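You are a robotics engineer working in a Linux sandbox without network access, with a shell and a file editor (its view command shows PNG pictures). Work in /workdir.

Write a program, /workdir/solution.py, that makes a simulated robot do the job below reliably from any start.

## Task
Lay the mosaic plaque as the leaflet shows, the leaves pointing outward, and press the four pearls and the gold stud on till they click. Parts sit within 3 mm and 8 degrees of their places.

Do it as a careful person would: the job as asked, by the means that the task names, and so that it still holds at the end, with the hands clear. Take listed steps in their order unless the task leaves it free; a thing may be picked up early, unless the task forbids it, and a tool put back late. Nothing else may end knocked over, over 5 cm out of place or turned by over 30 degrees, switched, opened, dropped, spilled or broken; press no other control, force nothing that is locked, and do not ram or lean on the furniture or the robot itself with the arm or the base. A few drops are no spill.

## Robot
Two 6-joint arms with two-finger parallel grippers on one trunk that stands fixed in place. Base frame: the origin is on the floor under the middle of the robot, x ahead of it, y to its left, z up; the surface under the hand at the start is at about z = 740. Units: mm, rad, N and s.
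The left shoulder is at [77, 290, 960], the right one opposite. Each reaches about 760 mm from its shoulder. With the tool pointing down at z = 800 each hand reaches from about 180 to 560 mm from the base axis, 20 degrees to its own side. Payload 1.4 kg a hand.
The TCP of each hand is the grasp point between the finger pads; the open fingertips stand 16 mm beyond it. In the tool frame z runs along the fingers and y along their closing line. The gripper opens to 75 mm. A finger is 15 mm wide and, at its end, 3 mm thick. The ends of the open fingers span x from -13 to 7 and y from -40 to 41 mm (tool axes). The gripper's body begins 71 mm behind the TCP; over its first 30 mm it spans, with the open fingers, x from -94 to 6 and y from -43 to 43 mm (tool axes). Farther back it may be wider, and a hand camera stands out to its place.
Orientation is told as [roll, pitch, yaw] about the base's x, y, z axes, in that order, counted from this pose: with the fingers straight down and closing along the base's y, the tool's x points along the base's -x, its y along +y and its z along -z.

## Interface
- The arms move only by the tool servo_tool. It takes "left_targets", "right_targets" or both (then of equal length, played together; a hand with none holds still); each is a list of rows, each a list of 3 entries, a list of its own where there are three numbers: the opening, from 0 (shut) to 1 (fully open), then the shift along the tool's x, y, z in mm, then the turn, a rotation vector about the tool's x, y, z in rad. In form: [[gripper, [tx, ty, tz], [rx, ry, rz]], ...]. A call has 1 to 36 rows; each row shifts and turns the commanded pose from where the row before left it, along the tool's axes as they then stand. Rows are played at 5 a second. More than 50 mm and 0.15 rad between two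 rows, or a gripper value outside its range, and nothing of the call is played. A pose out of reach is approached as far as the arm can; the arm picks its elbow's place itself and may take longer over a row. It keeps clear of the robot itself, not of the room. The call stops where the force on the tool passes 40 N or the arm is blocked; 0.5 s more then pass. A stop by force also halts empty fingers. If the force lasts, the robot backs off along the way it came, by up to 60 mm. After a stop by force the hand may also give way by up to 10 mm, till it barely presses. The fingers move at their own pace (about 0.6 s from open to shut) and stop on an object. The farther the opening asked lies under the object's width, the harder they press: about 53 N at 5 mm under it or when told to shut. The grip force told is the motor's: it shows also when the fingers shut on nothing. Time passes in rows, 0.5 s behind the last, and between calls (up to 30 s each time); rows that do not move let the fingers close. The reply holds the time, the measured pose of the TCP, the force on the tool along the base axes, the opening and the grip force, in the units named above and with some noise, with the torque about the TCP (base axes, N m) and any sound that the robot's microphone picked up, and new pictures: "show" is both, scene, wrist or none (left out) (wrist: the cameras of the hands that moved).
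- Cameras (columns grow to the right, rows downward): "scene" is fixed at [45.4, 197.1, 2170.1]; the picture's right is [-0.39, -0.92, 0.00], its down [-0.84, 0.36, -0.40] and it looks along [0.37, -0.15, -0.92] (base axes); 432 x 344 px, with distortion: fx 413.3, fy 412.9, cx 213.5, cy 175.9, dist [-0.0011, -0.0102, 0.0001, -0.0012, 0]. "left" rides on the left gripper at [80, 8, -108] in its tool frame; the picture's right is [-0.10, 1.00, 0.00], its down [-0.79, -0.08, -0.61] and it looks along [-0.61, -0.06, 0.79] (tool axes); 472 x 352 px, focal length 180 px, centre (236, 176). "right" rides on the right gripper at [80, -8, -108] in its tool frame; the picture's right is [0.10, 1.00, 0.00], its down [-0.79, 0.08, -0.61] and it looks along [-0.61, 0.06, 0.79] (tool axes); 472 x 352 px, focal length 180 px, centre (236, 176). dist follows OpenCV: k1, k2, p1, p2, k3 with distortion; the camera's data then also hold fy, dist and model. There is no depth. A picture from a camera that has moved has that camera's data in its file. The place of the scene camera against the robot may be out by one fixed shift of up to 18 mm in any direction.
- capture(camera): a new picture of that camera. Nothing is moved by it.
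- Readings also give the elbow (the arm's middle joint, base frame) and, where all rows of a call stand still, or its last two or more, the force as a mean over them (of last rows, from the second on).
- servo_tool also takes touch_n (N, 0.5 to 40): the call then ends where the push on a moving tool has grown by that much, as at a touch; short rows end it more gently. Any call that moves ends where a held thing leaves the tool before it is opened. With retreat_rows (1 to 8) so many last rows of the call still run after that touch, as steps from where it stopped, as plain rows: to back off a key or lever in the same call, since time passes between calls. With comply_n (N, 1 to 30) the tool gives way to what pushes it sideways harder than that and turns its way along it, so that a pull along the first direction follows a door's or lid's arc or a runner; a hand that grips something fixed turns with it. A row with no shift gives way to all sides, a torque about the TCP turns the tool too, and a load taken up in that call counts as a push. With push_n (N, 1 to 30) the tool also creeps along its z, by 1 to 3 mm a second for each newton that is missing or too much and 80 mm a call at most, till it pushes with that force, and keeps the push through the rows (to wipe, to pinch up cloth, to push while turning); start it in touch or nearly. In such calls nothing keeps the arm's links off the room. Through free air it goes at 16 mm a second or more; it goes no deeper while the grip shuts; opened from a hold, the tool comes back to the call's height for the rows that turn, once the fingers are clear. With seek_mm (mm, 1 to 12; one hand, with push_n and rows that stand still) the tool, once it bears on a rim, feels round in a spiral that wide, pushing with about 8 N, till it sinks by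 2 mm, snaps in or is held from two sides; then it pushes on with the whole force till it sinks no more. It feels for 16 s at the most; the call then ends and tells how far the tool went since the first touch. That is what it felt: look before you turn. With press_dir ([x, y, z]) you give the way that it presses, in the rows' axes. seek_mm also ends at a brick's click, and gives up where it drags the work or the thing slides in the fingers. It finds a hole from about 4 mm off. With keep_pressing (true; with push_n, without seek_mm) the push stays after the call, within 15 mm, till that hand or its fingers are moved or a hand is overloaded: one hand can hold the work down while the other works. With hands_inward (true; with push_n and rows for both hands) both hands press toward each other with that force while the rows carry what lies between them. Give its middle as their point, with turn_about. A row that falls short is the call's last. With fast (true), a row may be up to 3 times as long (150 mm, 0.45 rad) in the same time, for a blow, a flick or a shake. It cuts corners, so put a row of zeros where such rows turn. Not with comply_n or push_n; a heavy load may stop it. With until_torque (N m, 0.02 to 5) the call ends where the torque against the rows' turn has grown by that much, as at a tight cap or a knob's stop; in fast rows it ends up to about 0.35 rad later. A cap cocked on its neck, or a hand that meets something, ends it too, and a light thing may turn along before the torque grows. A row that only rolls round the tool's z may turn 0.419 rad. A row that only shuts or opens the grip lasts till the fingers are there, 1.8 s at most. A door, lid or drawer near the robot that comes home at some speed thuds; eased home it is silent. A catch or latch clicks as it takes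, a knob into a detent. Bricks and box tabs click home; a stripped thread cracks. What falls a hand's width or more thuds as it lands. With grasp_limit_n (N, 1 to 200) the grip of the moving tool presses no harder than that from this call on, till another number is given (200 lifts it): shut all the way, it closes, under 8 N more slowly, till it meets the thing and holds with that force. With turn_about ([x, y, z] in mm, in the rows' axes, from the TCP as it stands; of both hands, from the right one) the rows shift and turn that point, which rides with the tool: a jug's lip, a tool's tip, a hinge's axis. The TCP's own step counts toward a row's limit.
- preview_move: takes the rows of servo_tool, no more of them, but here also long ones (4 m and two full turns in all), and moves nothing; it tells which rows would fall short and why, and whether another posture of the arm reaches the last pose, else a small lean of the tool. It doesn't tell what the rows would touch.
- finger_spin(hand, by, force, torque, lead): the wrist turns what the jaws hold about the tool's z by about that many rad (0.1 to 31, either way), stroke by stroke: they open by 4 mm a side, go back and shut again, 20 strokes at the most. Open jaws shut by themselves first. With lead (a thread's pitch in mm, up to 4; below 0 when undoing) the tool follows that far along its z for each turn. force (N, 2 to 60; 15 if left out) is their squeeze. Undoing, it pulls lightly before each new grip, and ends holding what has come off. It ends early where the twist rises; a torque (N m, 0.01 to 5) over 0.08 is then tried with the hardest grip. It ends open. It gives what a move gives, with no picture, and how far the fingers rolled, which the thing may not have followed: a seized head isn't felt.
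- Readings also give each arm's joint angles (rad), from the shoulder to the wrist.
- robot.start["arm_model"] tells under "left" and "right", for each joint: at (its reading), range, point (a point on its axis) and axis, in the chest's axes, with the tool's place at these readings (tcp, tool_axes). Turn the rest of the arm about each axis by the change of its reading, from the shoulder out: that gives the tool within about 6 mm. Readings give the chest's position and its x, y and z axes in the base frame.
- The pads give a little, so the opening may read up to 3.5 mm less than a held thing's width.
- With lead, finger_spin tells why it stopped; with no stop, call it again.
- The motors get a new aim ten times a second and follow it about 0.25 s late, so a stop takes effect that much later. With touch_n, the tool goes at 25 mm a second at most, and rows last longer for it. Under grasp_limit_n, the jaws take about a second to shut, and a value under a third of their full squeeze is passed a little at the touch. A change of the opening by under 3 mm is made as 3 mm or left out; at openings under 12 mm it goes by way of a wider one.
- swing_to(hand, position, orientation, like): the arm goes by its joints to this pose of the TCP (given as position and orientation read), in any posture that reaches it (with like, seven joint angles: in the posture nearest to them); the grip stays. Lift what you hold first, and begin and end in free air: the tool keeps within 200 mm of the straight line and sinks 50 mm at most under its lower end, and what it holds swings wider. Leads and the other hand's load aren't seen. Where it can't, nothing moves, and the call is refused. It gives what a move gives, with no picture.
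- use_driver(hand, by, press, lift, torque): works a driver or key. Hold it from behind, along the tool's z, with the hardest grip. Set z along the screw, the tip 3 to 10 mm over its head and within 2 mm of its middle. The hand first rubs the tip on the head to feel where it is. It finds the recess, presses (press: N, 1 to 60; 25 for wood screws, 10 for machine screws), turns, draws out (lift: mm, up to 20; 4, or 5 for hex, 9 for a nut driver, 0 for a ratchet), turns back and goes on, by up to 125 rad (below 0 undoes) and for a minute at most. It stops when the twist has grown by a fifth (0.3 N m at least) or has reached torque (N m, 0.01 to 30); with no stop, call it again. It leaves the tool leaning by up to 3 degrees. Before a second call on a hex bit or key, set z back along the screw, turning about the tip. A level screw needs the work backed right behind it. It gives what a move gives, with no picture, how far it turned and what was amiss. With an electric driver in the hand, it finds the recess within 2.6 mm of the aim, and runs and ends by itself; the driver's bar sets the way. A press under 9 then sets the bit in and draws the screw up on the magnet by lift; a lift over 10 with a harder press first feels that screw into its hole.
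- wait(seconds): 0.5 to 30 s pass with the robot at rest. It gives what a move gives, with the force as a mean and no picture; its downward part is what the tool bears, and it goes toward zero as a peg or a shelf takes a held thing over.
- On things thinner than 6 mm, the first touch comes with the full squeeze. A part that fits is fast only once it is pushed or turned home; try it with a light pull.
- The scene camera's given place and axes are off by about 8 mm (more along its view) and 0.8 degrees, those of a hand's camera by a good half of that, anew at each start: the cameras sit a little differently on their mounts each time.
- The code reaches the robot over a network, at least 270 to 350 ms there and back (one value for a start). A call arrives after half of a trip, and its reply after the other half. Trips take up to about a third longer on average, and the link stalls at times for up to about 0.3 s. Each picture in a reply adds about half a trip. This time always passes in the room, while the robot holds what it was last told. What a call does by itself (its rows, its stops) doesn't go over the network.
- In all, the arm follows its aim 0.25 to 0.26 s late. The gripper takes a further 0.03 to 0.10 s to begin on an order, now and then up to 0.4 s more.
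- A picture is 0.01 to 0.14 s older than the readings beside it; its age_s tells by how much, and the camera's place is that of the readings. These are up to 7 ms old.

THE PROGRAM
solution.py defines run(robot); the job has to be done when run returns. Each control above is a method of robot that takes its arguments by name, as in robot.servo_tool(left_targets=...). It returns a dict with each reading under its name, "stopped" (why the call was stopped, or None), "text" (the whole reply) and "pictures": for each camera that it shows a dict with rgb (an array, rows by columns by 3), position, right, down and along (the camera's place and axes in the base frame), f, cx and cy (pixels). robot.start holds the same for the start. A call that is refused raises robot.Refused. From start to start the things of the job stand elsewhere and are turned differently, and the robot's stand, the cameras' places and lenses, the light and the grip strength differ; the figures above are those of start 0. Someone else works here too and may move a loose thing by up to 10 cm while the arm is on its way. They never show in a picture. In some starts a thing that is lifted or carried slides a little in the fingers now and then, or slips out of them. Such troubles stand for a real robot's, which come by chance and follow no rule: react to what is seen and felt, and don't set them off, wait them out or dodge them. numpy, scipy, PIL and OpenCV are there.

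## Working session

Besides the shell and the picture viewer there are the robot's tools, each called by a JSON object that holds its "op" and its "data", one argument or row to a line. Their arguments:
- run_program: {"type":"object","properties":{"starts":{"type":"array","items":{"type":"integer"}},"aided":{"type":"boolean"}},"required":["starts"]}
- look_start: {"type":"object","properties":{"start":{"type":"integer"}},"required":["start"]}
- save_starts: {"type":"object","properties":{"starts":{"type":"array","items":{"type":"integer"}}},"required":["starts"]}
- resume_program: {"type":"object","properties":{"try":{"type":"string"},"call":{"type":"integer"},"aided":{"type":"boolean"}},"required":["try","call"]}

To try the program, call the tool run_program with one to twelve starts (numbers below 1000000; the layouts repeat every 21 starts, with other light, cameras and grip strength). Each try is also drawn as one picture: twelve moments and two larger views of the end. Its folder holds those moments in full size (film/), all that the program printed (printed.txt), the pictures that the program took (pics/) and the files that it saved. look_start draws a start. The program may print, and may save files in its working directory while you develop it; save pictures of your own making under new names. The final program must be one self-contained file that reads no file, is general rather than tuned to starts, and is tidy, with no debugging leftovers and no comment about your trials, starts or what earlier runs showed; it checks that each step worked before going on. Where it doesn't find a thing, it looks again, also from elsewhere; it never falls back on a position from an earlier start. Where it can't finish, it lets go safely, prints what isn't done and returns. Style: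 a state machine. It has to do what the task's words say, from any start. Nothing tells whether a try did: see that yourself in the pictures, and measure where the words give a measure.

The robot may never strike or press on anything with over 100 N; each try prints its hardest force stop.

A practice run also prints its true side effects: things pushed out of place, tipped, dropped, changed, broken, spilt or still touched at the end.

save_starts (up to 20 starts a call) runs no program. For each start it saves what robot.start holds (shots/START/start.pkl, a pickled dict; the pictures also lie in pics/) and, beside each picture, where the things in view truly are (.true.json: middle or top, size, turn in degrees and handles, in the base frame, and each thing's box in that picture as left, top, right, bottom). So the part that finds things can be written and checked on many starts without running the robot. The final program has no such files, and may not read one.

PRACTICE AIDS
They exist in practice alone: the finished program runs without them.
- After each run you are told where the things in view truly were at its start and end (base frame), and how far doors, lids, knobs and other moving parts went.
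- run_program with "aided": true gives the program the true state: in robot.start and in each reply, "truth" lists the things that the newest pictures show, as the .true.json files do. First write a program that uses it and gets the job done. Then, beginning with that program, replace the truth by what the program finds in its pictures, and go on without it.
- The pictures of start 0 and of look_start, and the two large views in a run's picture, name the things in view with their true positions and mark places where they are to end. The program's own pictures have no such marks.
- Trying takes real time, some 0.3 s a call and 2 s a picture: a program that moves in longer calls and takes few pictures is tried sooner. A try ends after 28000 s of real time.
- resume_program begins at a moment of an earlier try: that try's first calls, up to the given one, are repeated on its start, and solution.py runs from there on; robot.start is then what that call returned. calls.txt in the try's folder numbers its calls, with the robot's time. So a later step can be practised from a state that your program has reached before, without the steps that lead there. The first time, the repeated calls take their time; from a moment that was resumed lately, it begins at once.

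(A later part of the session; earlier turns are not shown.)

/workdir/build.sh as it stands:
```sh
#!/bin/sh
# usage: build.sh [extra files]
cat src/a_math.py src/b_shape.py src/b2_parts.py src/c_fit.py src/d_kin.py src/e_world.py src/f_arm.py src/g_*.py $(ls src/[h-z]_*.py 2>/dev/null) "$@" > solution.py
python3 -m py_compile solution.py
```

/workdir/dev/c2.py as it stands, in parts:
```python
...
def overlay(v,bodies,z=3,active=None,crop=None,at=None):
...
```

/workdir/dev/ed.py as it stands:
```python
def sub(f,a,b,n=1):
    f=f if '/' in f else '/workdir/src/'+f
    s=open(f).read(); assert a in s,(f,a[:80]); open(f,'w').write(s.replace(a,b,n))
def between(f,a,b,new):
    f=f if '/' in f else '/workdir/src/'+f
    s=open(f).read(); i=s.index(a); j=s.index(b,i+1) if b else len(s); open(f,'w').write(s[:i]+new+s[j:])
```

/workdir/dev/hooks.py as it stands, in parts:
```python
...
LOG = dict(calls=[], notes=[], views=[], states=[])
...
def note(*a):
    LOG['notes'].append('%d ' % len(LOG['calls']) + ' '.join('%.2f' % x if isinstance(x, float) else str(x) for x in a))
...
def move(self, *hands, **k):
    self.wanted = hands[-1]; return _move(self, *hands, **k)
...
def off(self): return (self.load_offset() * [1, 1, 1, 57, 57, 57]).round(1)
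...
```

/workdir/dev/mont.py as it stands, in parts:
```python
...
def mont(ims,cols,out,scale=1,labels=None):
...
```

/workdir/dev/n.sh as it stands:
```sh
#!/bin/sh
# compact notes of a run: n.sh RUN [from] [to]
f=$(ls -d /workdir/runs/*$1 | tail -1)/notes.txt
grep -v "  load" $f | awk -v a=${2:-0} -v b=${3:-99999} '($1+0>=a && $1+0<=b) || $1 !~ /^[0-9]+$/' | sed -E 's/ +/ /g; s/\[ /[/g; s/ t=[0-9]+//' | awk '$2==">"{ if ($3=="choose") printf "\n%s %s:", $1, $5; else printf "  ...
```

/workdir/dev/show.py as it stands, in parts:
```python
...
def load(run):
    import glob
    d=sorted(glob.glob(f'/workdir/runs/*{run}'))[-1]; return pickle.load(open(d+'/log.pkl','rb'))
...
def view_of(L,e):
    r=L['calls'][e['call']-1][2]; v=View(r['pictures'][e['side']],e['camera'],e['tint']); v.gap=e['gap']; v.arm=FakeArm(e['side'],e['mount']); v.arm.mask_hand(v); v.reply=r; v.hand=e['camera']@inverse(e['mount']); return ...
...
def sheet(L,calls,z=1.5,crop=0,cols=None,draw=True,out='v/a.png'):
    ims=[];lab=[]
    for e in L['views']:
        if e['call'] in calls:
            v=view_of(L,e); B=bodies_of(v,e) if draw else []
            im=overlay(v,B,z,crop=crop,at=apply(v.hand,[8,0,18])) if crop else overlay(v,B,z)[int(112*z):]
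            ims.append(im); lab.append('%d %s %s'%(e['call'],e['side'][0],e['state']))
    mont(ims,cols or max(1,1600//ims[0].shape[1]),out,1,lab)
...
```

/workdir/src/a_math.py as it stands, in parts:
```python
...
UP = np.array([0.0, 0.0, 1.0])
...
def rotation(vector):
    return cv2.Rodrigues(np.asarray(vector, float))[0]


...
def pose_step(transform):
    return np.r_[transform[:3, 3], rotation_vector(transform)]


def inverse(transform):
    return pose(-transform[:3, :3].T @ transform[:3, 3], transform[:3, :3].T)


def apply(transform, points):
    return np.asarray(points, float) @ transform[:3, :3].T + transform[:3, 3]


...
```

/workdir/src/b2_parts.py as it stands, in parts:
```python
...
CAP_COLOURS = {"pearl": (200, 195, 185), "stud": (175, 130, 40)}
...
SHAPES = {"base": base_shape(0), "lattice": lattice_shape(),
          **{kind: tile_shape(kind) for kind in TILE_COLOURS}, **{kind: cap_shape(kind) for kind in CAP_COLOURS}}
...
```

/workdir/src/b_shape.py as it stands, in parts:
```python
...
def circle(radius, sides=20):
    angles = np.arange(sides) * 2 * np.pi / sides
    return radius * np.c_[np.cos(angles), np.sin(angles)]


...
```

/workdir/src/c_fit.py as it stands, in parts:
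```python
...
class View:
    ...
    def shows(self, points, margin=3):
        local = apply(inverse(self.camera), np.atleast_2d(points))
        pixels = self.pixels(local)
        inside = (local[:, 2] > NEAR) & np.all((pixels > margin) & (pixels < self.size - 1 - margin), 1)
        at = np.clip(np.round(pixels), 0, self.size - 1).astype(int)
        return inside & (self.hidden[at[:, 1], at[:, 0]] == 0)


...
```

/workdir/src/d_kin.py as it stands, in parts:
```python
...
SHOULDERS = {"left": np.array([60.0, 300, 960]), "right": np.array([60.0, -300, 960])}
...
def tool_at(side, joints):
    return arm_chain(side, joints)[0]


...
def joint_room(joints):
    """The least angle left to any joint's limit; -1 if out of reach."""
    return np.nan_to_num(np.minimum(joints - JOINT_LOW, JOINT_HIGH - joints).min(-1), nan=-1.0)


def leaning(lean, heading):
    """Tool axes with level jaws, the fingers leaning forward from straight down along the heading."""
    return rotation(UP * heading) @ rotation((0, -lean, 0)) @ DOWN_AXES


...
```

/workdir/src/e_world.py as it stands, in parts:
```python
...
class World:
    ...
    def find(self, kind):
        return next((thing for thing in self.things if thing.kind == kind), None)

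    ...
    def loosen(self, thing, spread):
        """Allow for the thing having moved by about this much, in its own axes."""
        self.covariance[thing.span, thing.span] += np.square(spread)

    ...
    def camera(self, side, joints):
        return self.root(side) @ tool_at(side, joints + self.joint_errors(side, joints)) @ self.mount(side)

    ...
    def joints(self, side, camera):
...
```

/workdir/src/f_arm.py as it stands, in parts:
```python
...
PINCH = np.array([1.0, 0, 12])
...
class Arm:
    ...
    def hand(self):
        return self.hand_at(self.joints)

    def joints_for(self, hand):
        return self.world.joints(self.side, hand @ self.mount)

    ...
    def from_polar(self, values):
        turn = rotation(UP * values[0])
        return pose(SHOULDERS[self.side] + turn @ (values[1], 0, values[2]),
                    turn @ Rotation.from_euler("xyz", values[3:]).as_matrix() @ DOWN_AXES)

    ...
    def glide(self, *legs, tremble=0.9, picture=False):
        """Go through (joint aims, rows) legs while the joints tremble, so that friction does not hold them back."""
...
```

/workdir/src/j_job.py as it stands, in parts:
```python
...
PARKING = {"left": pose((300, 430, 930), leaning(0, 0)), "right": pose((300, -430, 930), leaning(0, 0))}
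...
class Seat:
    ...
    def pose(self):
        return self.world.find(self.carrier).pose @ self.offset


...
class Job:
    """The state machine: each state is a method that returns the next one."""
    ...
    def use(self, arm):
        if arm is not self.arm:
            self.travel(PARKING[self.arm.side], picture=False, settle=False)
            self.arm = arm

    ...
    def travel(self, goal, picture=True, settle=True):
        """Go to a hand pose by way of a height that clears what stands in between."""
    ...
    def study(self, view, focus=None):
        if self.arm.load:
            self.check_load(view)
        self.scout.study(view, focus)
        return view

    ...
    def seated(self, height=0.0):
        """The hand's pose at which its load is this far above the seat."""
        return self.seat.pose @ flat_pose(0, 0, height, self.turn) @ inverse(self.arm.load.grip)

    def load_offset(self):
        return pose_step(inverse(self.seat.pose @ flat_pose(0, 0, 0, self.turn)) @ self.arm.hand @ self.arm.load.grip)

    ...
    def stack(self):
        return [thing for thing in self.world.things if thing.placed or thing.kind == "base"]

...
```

{"op": "run_program", "data": {
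  "starts": [0,2]
}}

```text
start 0: the program ran to its end; ended at 1221 s after 261 calls; force stops 0; side effects: none; picture: runs/018_start0/film.png
truly, at the start (base frame, mm): plaque base middle [494.0, 46.0, 755.0], turned -89.0 degrees; mosaic lattice middle [595.0, 290.0, 762.0], turned -90.0 degrees; daisy tile middle [419.0, -119.0, 754.0], turned 130.0 degrees; daisy tile middle [461.0, -283.0, 756.0], turned 0.0 degrees; daisy tile middle [704.0, -292.0, 753.0], turned 47.0 degrees; daisy tile middle [593.0, -151.0, 756.0], turned -7.0 degrees; leaf tile middle [286.0, -273.0, 748.0], turned 44.0 degrees; leaf tile middle [527.0, -349.0, 756.0], turned -92.0 degrees; leaf tile middle [593.0, -283.0, 756.0], turned -85.0 degrees; leaf tile middle [659.0, -217.0, 756.0], turned -95.0 degrees; clover tile middle [461.0, -217.0, 756.0], turned -84.0 degrees; clover tile middle [403.0, -364.0, 748.0], turned -62.0 degrees; clover tile middle [693.0, -106.0, 753.0], turned 46.0 degrees; clover tile middle [664.0, -390.0, 755.0], turned 114.0 degrees; pegged tile middle [527.0, -283.0, 760.0], turned -91.0 degrees; corner pearl middle [478.0, 376.0, 755.0], turned 25.0 degrees
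truly, at the end (base frame, mm): plaque base middle [494.0, 46.0, 755.0], turned -89.0 degrees; mosaic lattice middle [493.0, 46.0, 760.0], turned -179.0 degrees; daisy tile middle [463.0, 75.0, 766.0], turned 92.0 degrees; daisy tile middle [464.0, 16.0, 766.0], turned 1.0 degrees; daisy tile middle [704.0, -292.0, 753.0], turned 47.0 degrees; daisy tile middle [524.0, 16.0, 766.0], turned 1.0 degrees; leaf tile middle [286.0, -273.0, 748.0], turned 44.0 degrees; leaf tile middle [527.0, -349.0, 756.0], turned -92.0 degrees; leaf tile middle [593.0, -283.0, 756.0], turned -85.0 degrees; leaf tile middle [659.0, -217.0, 756.0], turned -95.0 degrees; clover tile middle [461.0, -217.0, 756.0], turned -84.0 degrees; clover tile middle [403.0, -364.0, 748.0], turned -62.0 degrees; clover tile middle [693.0, -106.0, 753.0], turned 46.0 degrees; clover tile middle [664.0, -390.0, 755.0], turned 114.0 degrees; pegged tile middle [494.0, 46.0, 770.0], turned -89.0 degrees; corner pearl middle [575.0, 129.0, 771.0], turned -3.0 degrees
Not laid: daisy, leaf, leaf, leaf, leaf, clover, clover, clover, clover, stud
calls 261 views 192 cpu 103

start 2: the program ran to its end; ended at 1199 s after 250 calls; force stops 0; side effects: none; picture: runs/018_start2/film.png
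truly, at the start (base frame, mm): plaque base middle [407.0, 136.0, 755.0], turned 102.0 degrees; mosaic lattice middle [545.0, 390.0, 762.0], turned -90.0 degrees; daisy tile middle [477.0, -117.0, 756.0], turned 7.0 degrees; daisy tile middle [411.0, -183.0, 756.0], turned 0.0 degrees; daisy tile middle [596.0, -265.0, 756.0], turned -4.0 degrees; daisy tile middle [543.0, -51.0, 756.0], turned -7.0 degrees; leaf tile middle [368.0, -43.0, 754.0], turned -149.0 degrees; leaf tile middle [493.0, -257.0, 756.0], turned -83.0 degrees; leaf tile middle [543.0, -183.0, 756.0], turned -85.0 degrees; leaf tile middle [624.0, -109.0, 756.0], turned -164.0 degrees; clover tile middle [275.0, -126.0, 748.0], turned -139.0 degrees; clover tile middle [411.0, -249.0, 756.0], turned -179.0 degrees; clover tile middle [477.0, -51.0, 756.0], turned -84.0 degrees; clover tile middle [543.0, -117.0, 756.0], turned 180.0 degrees; pegged tile middle [629.0, -187.0, 760.0], turned 104.0 degrees; corner pearl middle [428.0, 454.0, 755.0], turned -165.0 degrees
truly, at the end (base frame, mm): plaque base middle [407.0, 136.0, 755.0], turned 102.0 degrees; mosaic lattice middle [407.0, 136.0, 760.0], turned -168.0 degrees; daisy tile middle [477.0, -117.0, 756.0], turned 7.0 degrees; daisy tile middle [411.0, -183.0, 756.0], turned 0.0 degrees; daisy tile middle [596.0, -265.0, 756.0], turned -4.0 degrees; daisy tile middle [543.0, -51.0, 756.0], turned -7.0 degrees; leaf tile middle [368.0, -43.0, 754.0], turned -149.0 degrees; leaf tile middle [543.0, -183.0, 756.0], turned -85.0 degrees; leaf tile middle [624.0, -109.0, 756.0], turned -164.0 degrees; clover tile middle [275.0, -126.0, 748.0], turned -139.0 degrees; clover tile middle [411.0, -249.0, 756.0], turned -179.0 degrees;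 clover tile middle [477.0, -51.0, 756.0], turned -84.0 degrees; clover tile middle [543.0, -117.0, 756.0], turned 180.0 degrees; pegged tile middle [629.0, -187.0, 760.0], turned 104.0 degrees; corner pearl middle [504.0, 72.0, 771.0], turned 142.0 degrees; corner pearl middle [470.0, 233.0, 771.0], turned 177.0 degrees
Not laid: pearl, pegged, daisy, daisy, daisy, daisy, leaf, leaf, leaf, leaf, clover, clover, clover, clover, stud
calls 250 views 175 cpu 83
```

```bash
cd /workdir; W=900 dev/n.sh 018_start0 | head -40; echo ======; W=500 dev/n.sh 018_start2 | head -30
```

```text
 calibr>0
26 None: approa<27 grasp<28 carry<31 insert<32 {35 lower 0 [-0.7 -0.5 16.5 0. 0.2 -0.1] [-0.9 0.6 5.1 -0.2 -0.1 0.1] [-1.3 -0.4 2.8]} releas<35
37 lattice: approa<37 grasp<38 carry<42 insert<43 {46 lower 0 [-1.1 -0. 11.1 0. -0.2 0. ] [1.1 1.1 0.5 0. -0.2 0.1] [-0.1 0.2 1. ]} press<46 {47 ! heard: snap} releas<48
50 pearl: approa<50 grasp<51 carry<55 insert<56 {59 lower 0 [-0.6 -0.3 11.4 0.1 0.2 0.3] [0.1 -0.2 1.9 0.1 -0.4 -0.1] [4.3 -2.3 1.1]} press<59 {60 ! heard: snap} releas<61
63 pearl: approa<63 grasp<64 carry<67 insert<68 {70 lower 0 [0. 0.1 13.5 0. -0.4 -0.1] [0.6 -0.2 6.8 0.1 -0.1 0. ] [-3.4 2. 2.2]} {72 lower 1 [-0.3 -1.1 11.8 0.1 0.1 -0.5] [0.5 0.1 1.7 0.2 -0.4 0.1] [0.8 0.6 1.5]} press<72 {73 ! heard: snap} releas<74
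76 pearl: approa<76 grasp<77 {80 TROUBLE the hand does not get to the pearl} recove<80
82 pearl: approa<82 grasp<83 {86 TROUBLE the hand does not get to the pearl} recove<86
88 pearl: approa<88 grasp<89 carry<94 set_do<94
98 pearl: approa>99 grasp>100 carry>103 insert>104 {107 lower 0 [-0.8 -0.8 12.4 0.5 -0.6 0.1] [0.9 3.5 7.6 0.6 -0.2 0. ] [-2.1 -0.6 2.5]} {109 lower 1 [-0.3 0.8 12.2 1. 0.4 -0.2] [-0. -0.2 1.7 0.1 -0. -0.2] [0.7 0.9 1.7]} press>109 {110 ! heard: snap} releas>111
113 pearl: approa>113 grasp>114 carry>117 insert>118 {121 lower 0 [1.2 -0.8 13.2 -0.2 -0.1 -0.1] [-1.7 -0.9 4. -0.2 0.5 -0.1] [1.3 0.9 2.8]} {124 lower 1 [-1.7 2. 8.2 -0.8 2.4 -0.6] [0.6 -0.2 3.3 -0.2 -0.2 -0. ] [2.8 1.3 1.3]} {127 lower 2 [0.9 0.1 10.5 -0.9 0.7 -0.3] [-0. -1.9 3.4 -0.1 0.1 -0.3] [-3.9 -2.9 2.5]} {130 lower 3 [-0. -0.2 8.6 0.1 0. -0.1] [-1.7 -0.9 2.2 -0.2 0.3 -0.2] [0.3 -0.7 1.3]} releas>130 {132 sits pe True 0.69 [-1.1 -0.3 -0.3 6.4 6.4 -0.7]}
132 pegged: approa>132 grasp>133 carry>137 insert>138 {140 lower 0 [-0.8 0.3 9.5 0. 0.1 0.1] [-0.4 -1.4 3.6 0.1 -0.1 0.1] [-4.1 -2.2 1.3]} {143 lower 1 [-0.2 -0.5 12. 0. -0.1 -0.1] [1.2 0.2 -1.1 0.1 -0.3 0. ] [-1.9 -1. 0.7]} releas>143 {145 sits da True 0.75 [0.5 0.5 -0.3 0.3 -1.5 0.5]}
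145 daisy: approa>145 grasp>146 carry>149 insert>150 {153 lower 0 [0.2 -1.4 12. -0. -0.1 -0. ] [-0.8 -0.5 -0.4 -0.3 -0.1 0. ] [-0.6 0.3 0.5]} releas>153 {155 sits da True 0.78 [-0.5 0.9 1.1 -0.8 -1.7 2. ]}
155 daisy: approa<156 grasp<158 carry<161 insert<162 {164 lower 0 [0.8 -0.3 9.3 0.1 -0. 0.1] [-0.4 0.4 0.9 -0.1 0.1 0.2] [-2.9 1.2 1. ]} releas<164 {166 sits da True 0.80 [-0.1 -0.6 -0.1 -1.7 -0.2 1. ]}
166 daisy: search<166
168 daisy: search>168
169 daisy: search>169
170 daisy: search>170
171 daisy: {171 TROUBLE no grasp for the daisy} recove>171
173 daisy: search>173
174 daisy: search>174
175 daisy: search>175
176 daisy: {176 TROUBLE no grasp for the daisy} recove>176
178 daisy: search>178
179 daisy: search>179
180 daisy: search>180
181 daisy: search>181
182 daisy: search>182
183 daisy: search>183
184 daisy: search>184
185 daisy: search>185
186 daisy: search>186
187 daisy: {187 TROUBLE no grasp for the daisy} recove>187
189 daisy: search>189
190 daisy: search>190
191 daisy: search>191
192 daisy: {192 TROUBLE no grasp for the daisy} recove>192
194 daisy: search>194
195 daisy: search>195
197 daisy: search<197
198 daisy: search<198
======
 calibr>0
26 None: approa<27 grasp<28 carry<31 insert<32 {35 lower 0 [-0.2 0.1 17.1 0. 0. -0.1] [0.4 -0.3 4.6 -0.1 0. -0. ] [0.6 1.1 1.9]} releas<35
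37 lattice: approa<37 grasp<38 carry<41 insert<42 {45 lower 0 [0.4 0.6 14.9 0.2 -0.2 0.1] [0.8 -0.3 2. 0.1 0.1 -0.1] [-6.7 4.3 1.3]} press<45 {46 ! heard: snap} releas<47
49 pearl: approa<49 grasp<50 carry<53 insert<54 {56 lower 0 [-0.9 -0.1 11.4 0.1 0.1 0.1] [0.2 0.9 1.6 -0. -0.1 0.1] [-2.8 1.3 -0.5]} press<56 {59 ! heard: snap} {60 ! heard: pop} {60 TROUBLE the pearl did not click on} recove<60 carry<61 insert<62 {64 lower 0 [-0.7 -0.8 11. -0. 0.1 -0. ] [0.9 -0.8 1.6 0.1 -0.1 -0. ] [1.8 0.1 0.6]} press<64 {67 ! heard: snap} {68 ! heard: pop} {68 TROUBLE the pearl did not click on} recove<68 carry<69 set_do<69
73 pearl: approa<73 grasp<74 carry<77 insert<78 {80 lower 0 [-0.4 1. 10.8 0. 0.3 0.1] [0.5 -0.7 1.5 0. -0.1 -0.1] [-0.9 1.1 1.2]} press<80 {81 ! heard: snap} releas<82
84 pearl: approa<84 grasp<85 {88 TROUBLE the hand does not get to the pearl} recove<88
90 pearl: approa>91
92 pearl: approa>92
94 pearl: search>94
96 pearl: approa<96
98 pearl: approa<98
100 pearl: approa<100
101 pearl: approa<101 grasp<102 {105 TROUBLE the hand does not get to the pearl} recove<105
107 pearl: approa<107 grasp<108 {111 TROUBLE the hand does not get to the pearl} recove<111
113 pearl: approa<113 grasp<114 {117 TROUBLE the hand does not get to the pearl} recove<117
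119 pearl: approa<119 grasp<120 {123 TROUBLE the hand does not get to the pearl} recove<123
125 pearl: approa<125 grasp<126 carry<131 insert<132 {135 lower 0 [1. -0.3 10.2 0.1 -0.2 0.3] [0.4 0.6 6.2 -0.1 -0.2 -0. ] [-0.4 0.2 3.1]} {137 lower 1 [-0.3 0.1 11.4 -0. -0.2 0.8] [1.4 0. 0.8 -0.1 -0.6 -0.1] [-1.2 0.5 1.4]} press<137 {139 ! heard: snap} releas<140
142 pearl: approa>143
144 pearl: search>144
145 pearl: approa>145 {146 ! right hand out of reach, approached as far as the arm can: row 13 (row 13: the arm would meet the robot's body; short by 7.0 mm and 0.017 rad)} {146 TROUBLE the right arm stopped: out of reach} recove>146
148 pearl: approa>148 grasp>149 carry>152 insert>153 {156 lower 0 [0.5 0.4 12.4 -0.1 -0.7 0.8] [1. 0.6 1.3 0.3 -0.1 0.1] [2.6 7.5 0.9]} press>156 {157 ! heard: snap} releas>158 {159 ! right hand out of reach, approached as far as the arm can: row 1 (row 1: the arm can't take that pose from this posture; short by 0.0 mm and 0.052 rad)} {159 TROUBLE the right arm stopped: out of reach} recove>159
161 pearl: search>161
162 pearl: search>162
164 pearl: search<164
166 pearl: search>166
168 pearl: search<168
169 pearl: search<169
170 pearl: search<170
171 pearl: search<171
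172 pearl: search<172
```

```bash
cd /workdir && for d in runs/011* runs/015* runs/016* runs/017* runs/018*; do echo $d $(stat -c '%y' $d/solution.py $d/calls.txt $d/film.png | cut -c12-19) $(ls $d/pics | wc -l) $(tail -1 $d/calls.txt); done; ls -la --time-style=full-iso runs/018_start0/pics | head -8; du -sh runs; df -h . | tail -1
```

```text
runs/011_start1 12:07:23 00:00:00 00:00:00 44 22 103.7 s servo_tool
runs/011_start14 12:07:57 00:00:00 00:00:00 44 22 106.9 s servo_tool
runs/011_start17 12:07:22 00:00:00 00:00:00 44 22 111.1 s servo_tool
runs/011_start18 12:07:57 00:00:00 00:00:00 44 22 107.3 s servo_tool
runs/011_start2 12:07:23 00:00:00 00:00:00 44 22 109.2 s servo_tool
runs/011_start3 12:07:23 00:00:00 00:00:00 44 23 111.4 s servo_tool
runs/011_start5 12:07:56 00:00:00 00:00:00 44 22 107.8 s servo_tool
runs/011_start7 12:07:57 00:00:00 00:00:00 44 22 107.8 s servo_tool
runs/015_start0 13:01:55 00:00:00 00:00:00 110 68 291.9 s servo_tool
runs/015_start2 13:01:55 00:00:00 00:00:00 130 87 370.9 s servo_tool
runs/016_start0 13:14:21 00:00:00 00:00:00 70 77 368.8 s servo_tool
runs/017_start0 13:32:27 00:00:00 00:00:00 62 83 361.3 s servo_tool
runs/018_start0 13:41:18 00:00:00 00:00:00 390 261 1221.3 s servo_tool
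runs/018_start2 13:41:17 00:00:00 00:00:00 358 250 1199.2 s servo_tool
total 43028
drwxr-xr-x 2 agent agent  16384 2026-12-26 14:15:16.502339502 +0000 .
drwxr-xr-x 4 agent agent   4096 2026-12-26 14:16:20.744584536 +0000 ..
-rw-r--r-- 1 agent agent    195 1970-01-01 00:00:00.000000000 +0000 000_left.json
-rw-r--r-- 1 agent agent 218843 1970-01-01 00:00:00.000000000 +0000 000_left.png
-rw-r--r-- 1 agent agent    197 1970-01-01 00:00:00.000000000 +0000 000_right.json
-rw-r--r-- 1 agent agent 199846 1970-01-01 00:00:00.000000000 +0000 000_right.png
-rw-r--r-- 1 agent agent    273 1970-01-01 00:00:00.000000000 +0000 000_scene.json
1000M	runs
/dev/vda        252G  3.6G   78G   5% /
```

```bash
cd /workdir/dev && python3 show.py 018_start0 77,80,89,118,121,124,127,130,132,140,143,145 4 390
```

```text
(no output)
```

View /workdir/v/a.png

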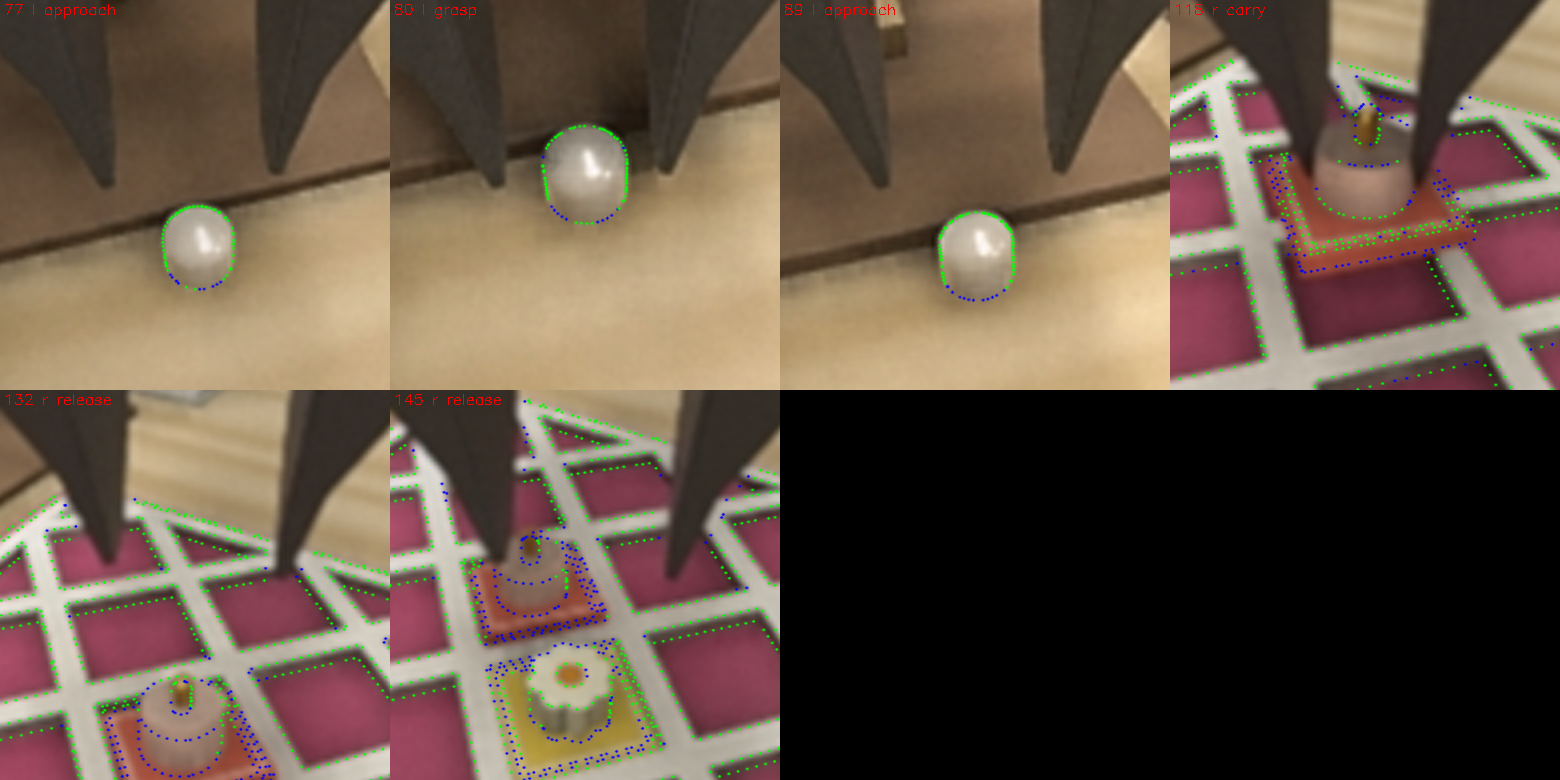

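```bash
cd /workdir && for d in runs/013* runs/015* runs/016* runs/017* runs/018*; do echo $d $(stat -c '%y' $d/solution.py $d/pics $d | cut -c12-19) $(tail -1 $d/calls.txt); done; cd dev; python3 - <<'EOF'
from show import *
L=load('018_start2')
for i in list(range(56,61))+list(range(64,68))+[80,81]:
    r=L['calls'][i][2]; print(i+1,r['left_position'],r['left_ft_force'],r['left_moment'],r.get('heard'))
for c in (146,158,159):
    r=L['calls'][c-1][2]; print(c,r['right_position'],r['right_joint angles'])
sheet(L,[85,88,92,94,96,98,100,101,105,126,144,161],1.1)
EOF
```

```text
runs/013_start1 12:35:16 12:40:08 12:40:32 52 265.5 s servo_tool
runs/013_start14 12:35:13 12:39:08 12:39:21 45 231.1 s servo_tool
runs/015_start0 13:01:55 13:08:43 13:09:56 68 291.9 s servo_tool
runs/015_start2 13:01:55 13:12:05 13:12:44 87 370.9 s servo_tool
runs/016_start0 13:14:21 13:24:18 13:24:49 77 368.8 s servo_tool
runs/017_start0 13:32:27 13:38:01 13:38:28 83 361.3 s servo_tool
runs/018_start0 13:41:18 14:15:16 14:16:20 261 1221.3 s servo_tool
runs/018_start2 13:41:17 14:12:04 14:13:12 250 1199.2 s servo_tool
57 [469.5, 232.1, 777.5] [0.8, -0.3, 14.5] [0.01, 0.05, 0.02] None
58 [469.2, 231.9, 776.6] [-0.4, -0.1, 19.4] [0.06, -0.04, 0.01] None
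59 [468.2, 231.8, 775.5] [0.9, 0.3, 23.6] [0.06, 0.06, -0.03] snap
60 [470.2, 231.7, 779.3] [1.4, -1.2, 3.9] [0.0, 0.06, -0.04] pop
61 [470.2, 231.6, 809.8] [-0.6, 0.0, -0.3] [0.01, -0.03, 0.0] None
65 [469.8, 232.2, 777.7] [1.5, -0.4, 15.1] [0.06, 0.04, 0.02] None
66 [469.0, 231.6, 776.9] [0.5, 0.0, 18.9] [0.02, -0.01, 0.0] None
67 [468.3, 231.5, 775.5] [0.8, -0.4, 23.4] [0.09, 0.25, 0.03] snap
68 [469.8, 231.1, 779.3] [0.7, 0.1, 3.2] [-0.01, -0.02, 0.01] pop
81 [469.8, 231.4, 778.2] [1.1, -0.5, 13.5] [0.0, 0.12, 0.03] snap
82 [470.3, 231.0, 779.9] [-0.2, 0.6, 3.0] [-0.01, -0.03, 0.0] None
146 [248.6, 14.0, 799.0] [1.044, 0.36, 0.0, 2.217, 0.089, 1.627, 0.098]
158 [300.1, 207.6, 787.7] [1.131, 1.079, 0.0, 0.977, 0.641, 1.566, -0.038]
159 [300.6, 207.7, 788.9] [1.129, 1.077, 0.0, 0.977, 0.641, 1.567, -0.038]
```

View /workdir/v/a.png

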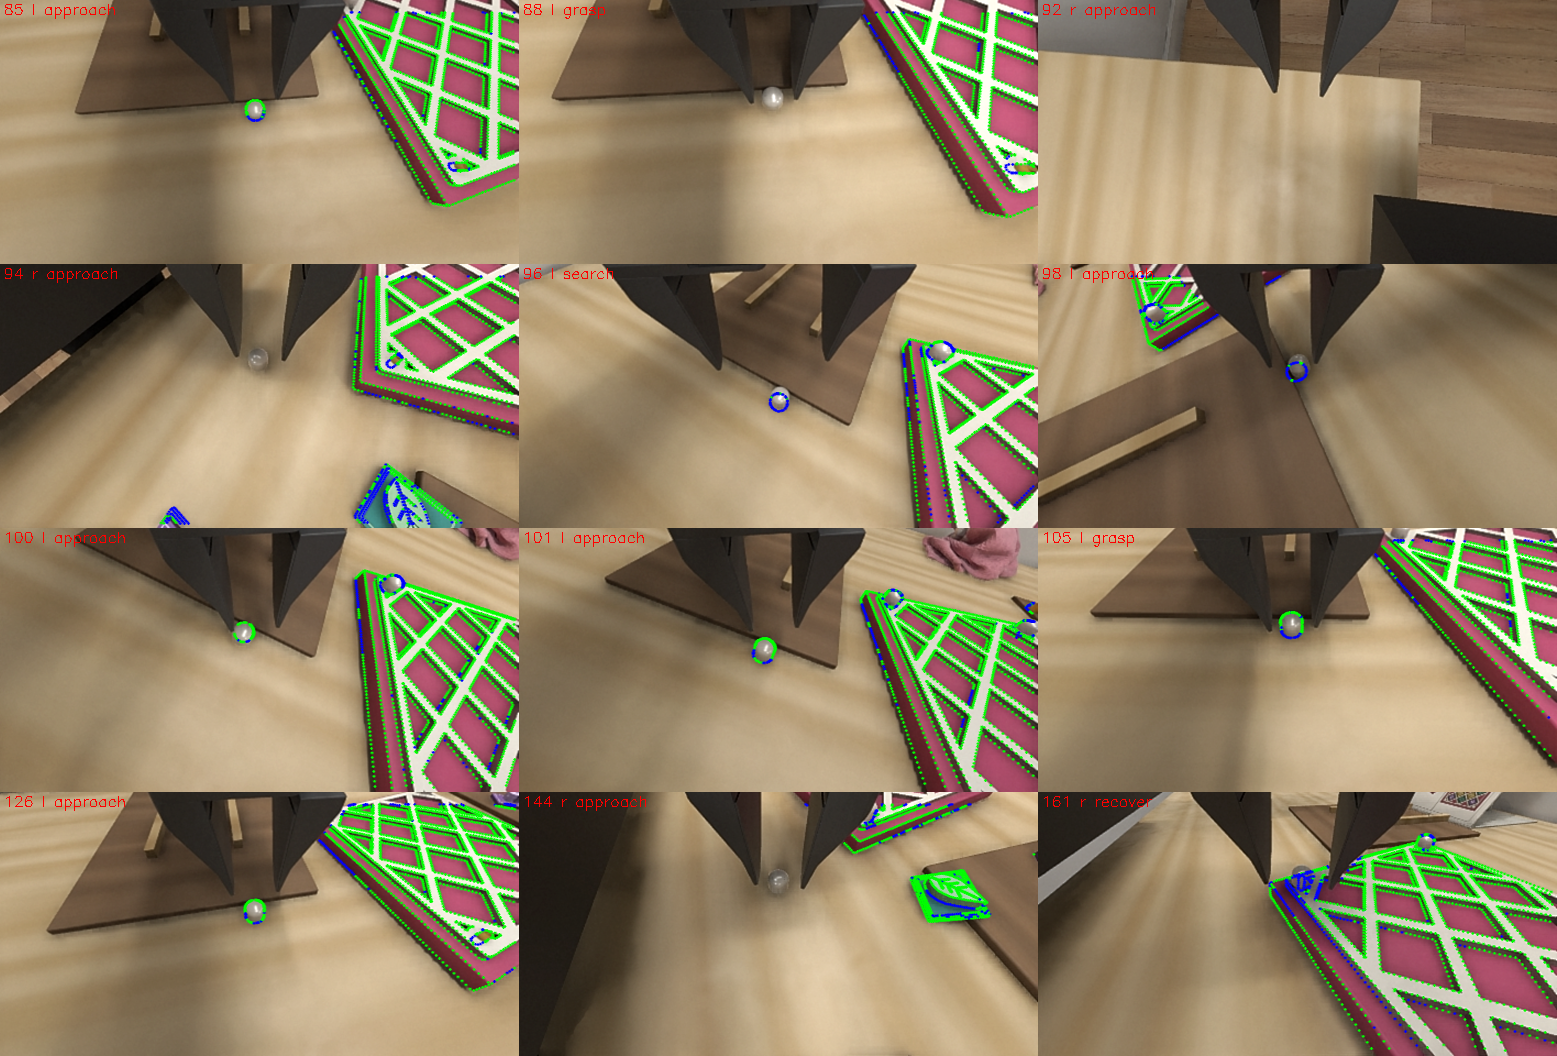

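```bash
cd /workdir/dev; python3 - <<'EOF'
from show import *
ims=[];lab=[]
for run,calls in (('018_start0',(115,117,134,137,153-1,161,145,166)),('018_start2',(88,94,144,148))):
  L=load(run)
  for e in L['views']:
    if e['call'] in calls:
        v=view_of(L,e); at=apply(v.hand,[2,0,14]) if e['state'] not in('release','approach') else apply(v.hand,PINCH)-[0,0,45]
        ims.append(overlay(v,[],6,crop=390,at=at)); lab.append('%d %s'%(e['call'],e['state']))
mont(ims,4,'v/a.png',1,lab)
print(L['start']['arm_model']['right'])
EOF
```

```text
{'at': [-0.52273, 0.0932, 0.0, 1.80764, 1.24442, 1.58528, -0.52133], 'range': [[-2.58309, 3.01942], [-1.53589, 2.05949], [0.0, 0.0], [0.03491, 3.05433], [-1.53589, 1.53589], [0.03491, 3.10669], [-2.05949, 2.05949]], 'point': [[60.0, -300.0, -40.9], [77.3, -310.0, 0.0], [77.3, -310.0, 0.0], [98.6, -322.2, 262.9], [316.3, -447.6, 240.3], [350.3, -467.2, 166.1], [315.7, -447.9, 131.0]], 'axis': [[0.0, 0.0, 1.0], [0.4992, 0.8665, 0.0], [0.0, 0.0, 0.0], [0.4992, 0.8665, 0.0], [0.4992, 0.8665, 0.0], [-0.8665, 0.4992, 0.0035], [-0.0103, -0.0108, -0.9999]], 'slides': [False, False, False, False, False, False, False], 'tcp': [270.3, -449.3, 0.4], 'tool_axes': [[-0.9999, 0.0013, 0.0103], [0.0012, 0.9999, -0.0108], [-0.0103, -0.0108, -0.9999]]}
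```

View /workdir/v/a.png

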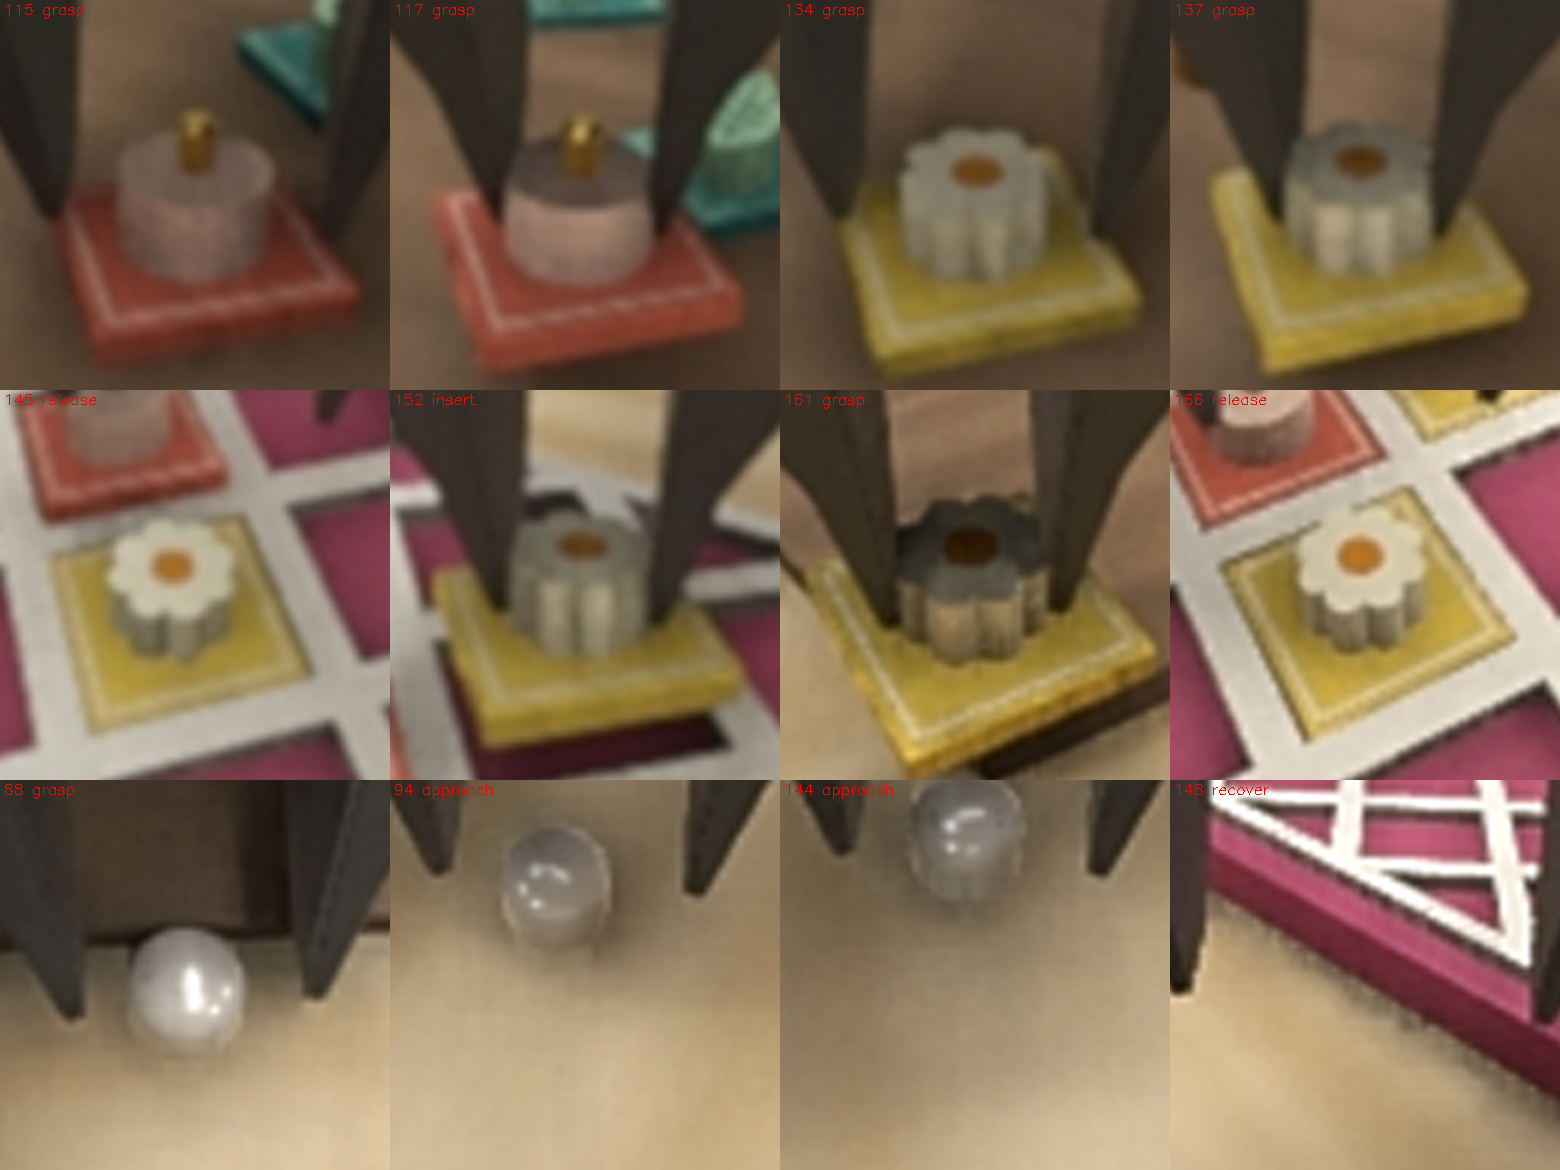

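```bash
cd /workdir && cat > dev/p1.py <<'EOF'
from ed import *
between('j_job.py','    def seated(self','    def load_offset','''    def seated(self, height=0.0, shift=(0, 0), tip=(0, 0)):
        """The hand's pose at which its load is this far above the seat, shifted and tipped in the seat's axes."""
        place = pose((*shift, height), rotation((*tip, 0)) @ rotation(UP * self.turn))
        return self.seat.pose @ place @ inverse(self.arm.load.grip)

''')
EOF
cd dev; python3 p1.py; cd ..; cat > exp/e10.py <<'EOF'

ORDER=("lattice","pegged","leaf","daisy","clover")
SURVEY={'left':((560,340),),'right':((330,-200),(470,-120),(520,-280))}
RNG=np.random.default_rng()
_insert=Job.insert
def insert(self):
    if self.kind=='lattice': return _insert(self)
    arm=self.arm; carrier=self.world.find('lattice'); rim=5; J=arm.joints_for; B=arm.bearing; S=self.seated
    out=(SHOULDERS[arm.side]-self.seat.pose[:3,3])@self.seat.pose[:3,:2]; c=min(circle(1,4),key=lambda c:c@out); tip=.12*np.array([-c[1],c[0]])
    note('posture',arm.joints[1:5],'lean %.0f'%np.degrees(np.arccos(-arm.hand[2,2])))
    for k,how in enumerate('ABCABCABC'):
        self.study(arm.move(S(rim+6),picture=True),carrier); h=off(self); g=pose_step(inverse(arm.load.taken)@arm.load.grip)*[1,1,1,57,57,57]
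        a=RNG.uniform(0,7); b=np.array([np.cos(a),np.sin(a)])*(0,.7,1.2)[k//3]
        if how=='A': arm.glide((J(S(rim+1.5,b)),3),(B(S(rim-.5,b),-1.5*UP),8),(B(S(-1,b),-1.5*UP),4))
        if how=='B': arm.glide((J(S(rim+1.5,b)),3),(B(S(rim-.5,b),-1.5*UP),4),*[(B(S(rim-.5,b+2.6*i/14*np.array([np.cos(i),np.sin(i)])),-1.5*UP),1) for i in range(1,15)],(B(S(-1,b),-1.5*UP),4),tremble=.7)
        if how=='C': arm.glide((J(S(rim+4.5,b-2.5*c,tip)),3),(B(S(rim,b-2.5*c,tip),-1*UP),4),(B(S(rim-1,b+3*c,tip),-1.5*UP),7),(B(S(-1,b+c),-1.5*UP),4),tremble=.7)
        note('TRY',how,k//3,'OK' if self.load_offset()[2]<1.5 else '--',h[:3],off(self)[:3],'grip %.2f'%arm.load.fit.score,g.round(1))
        for plate in self.stack(): self.world.loosen(plate,(.7,.7,0,0,0,.005))
    for s in self.seats:
        if s.kind==self.kind and s is not self.seat: s.done=True
    return self.release
Job.insert=insert
def inspect(self):
    arm=self.arms['right']; self.use(arm); self.travel(PARKING['right'],False,False); LOG['pre']=[]
    for i in range(110):
        v=np.array([RNG.uniform(.2,1.35),RNG.uniform(270,650),RNG.uniform(760,830)-960,0,0,0]); H=arm.from_polar(v); H[:3,:3]=leaning(RNG.uniform(-.42,.72),v[0]+RNG.normal()*.5)
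        if joint_room(joints_for('right',H))<.1: continue
        s=pose_step(inverse(tool_at('right',arm.aim))@H)
        try: r=arm.robot.preview_move(right_targets=[[1,s[:3].tolist(),s[3:].tolist()]]); LOG['pre'].append((H,r['text']))
        except Exception as e: LOG['pre'].append((H,str(e)))
Job.inspect=inspect
STOP_AT=None
_choose=Job.choose
def choose(self):
    if len(LOG['calls'])>112: return self.inspect
    return _choose(self)
Job.choose=choose
EOF
./build.sh dev/hooks.py exp/e10.py
cat > dev/t34.py <<'EOF'
from show import *
import c2
C=[]
for run in ('013_start1','013_start14','015_start2','017_start0','018_start0','018_start2'):
    L=load(run); last={}
    for e in L['views']:
        v=view_of(L,e)
        for k,P,f in e['parts']:
            if k in CAP_COLOURS and P[2,3]<755 and np.linalg.norm(P[:3,3]-v.camera[:3,3])<260 and v.shows(apply(P,SHAPES[k].edge_points)).mean()>.9: C.append((run,e['call'],k,v,P,f))
pickle.dump([(r,c,k,P,f) for r,c,k,v,P,f in C],open('/workdir/dev/caps.pkl','wb')); print(len(C))
EOF
(cd dev; python3 t34.py)
```

```text
264
```

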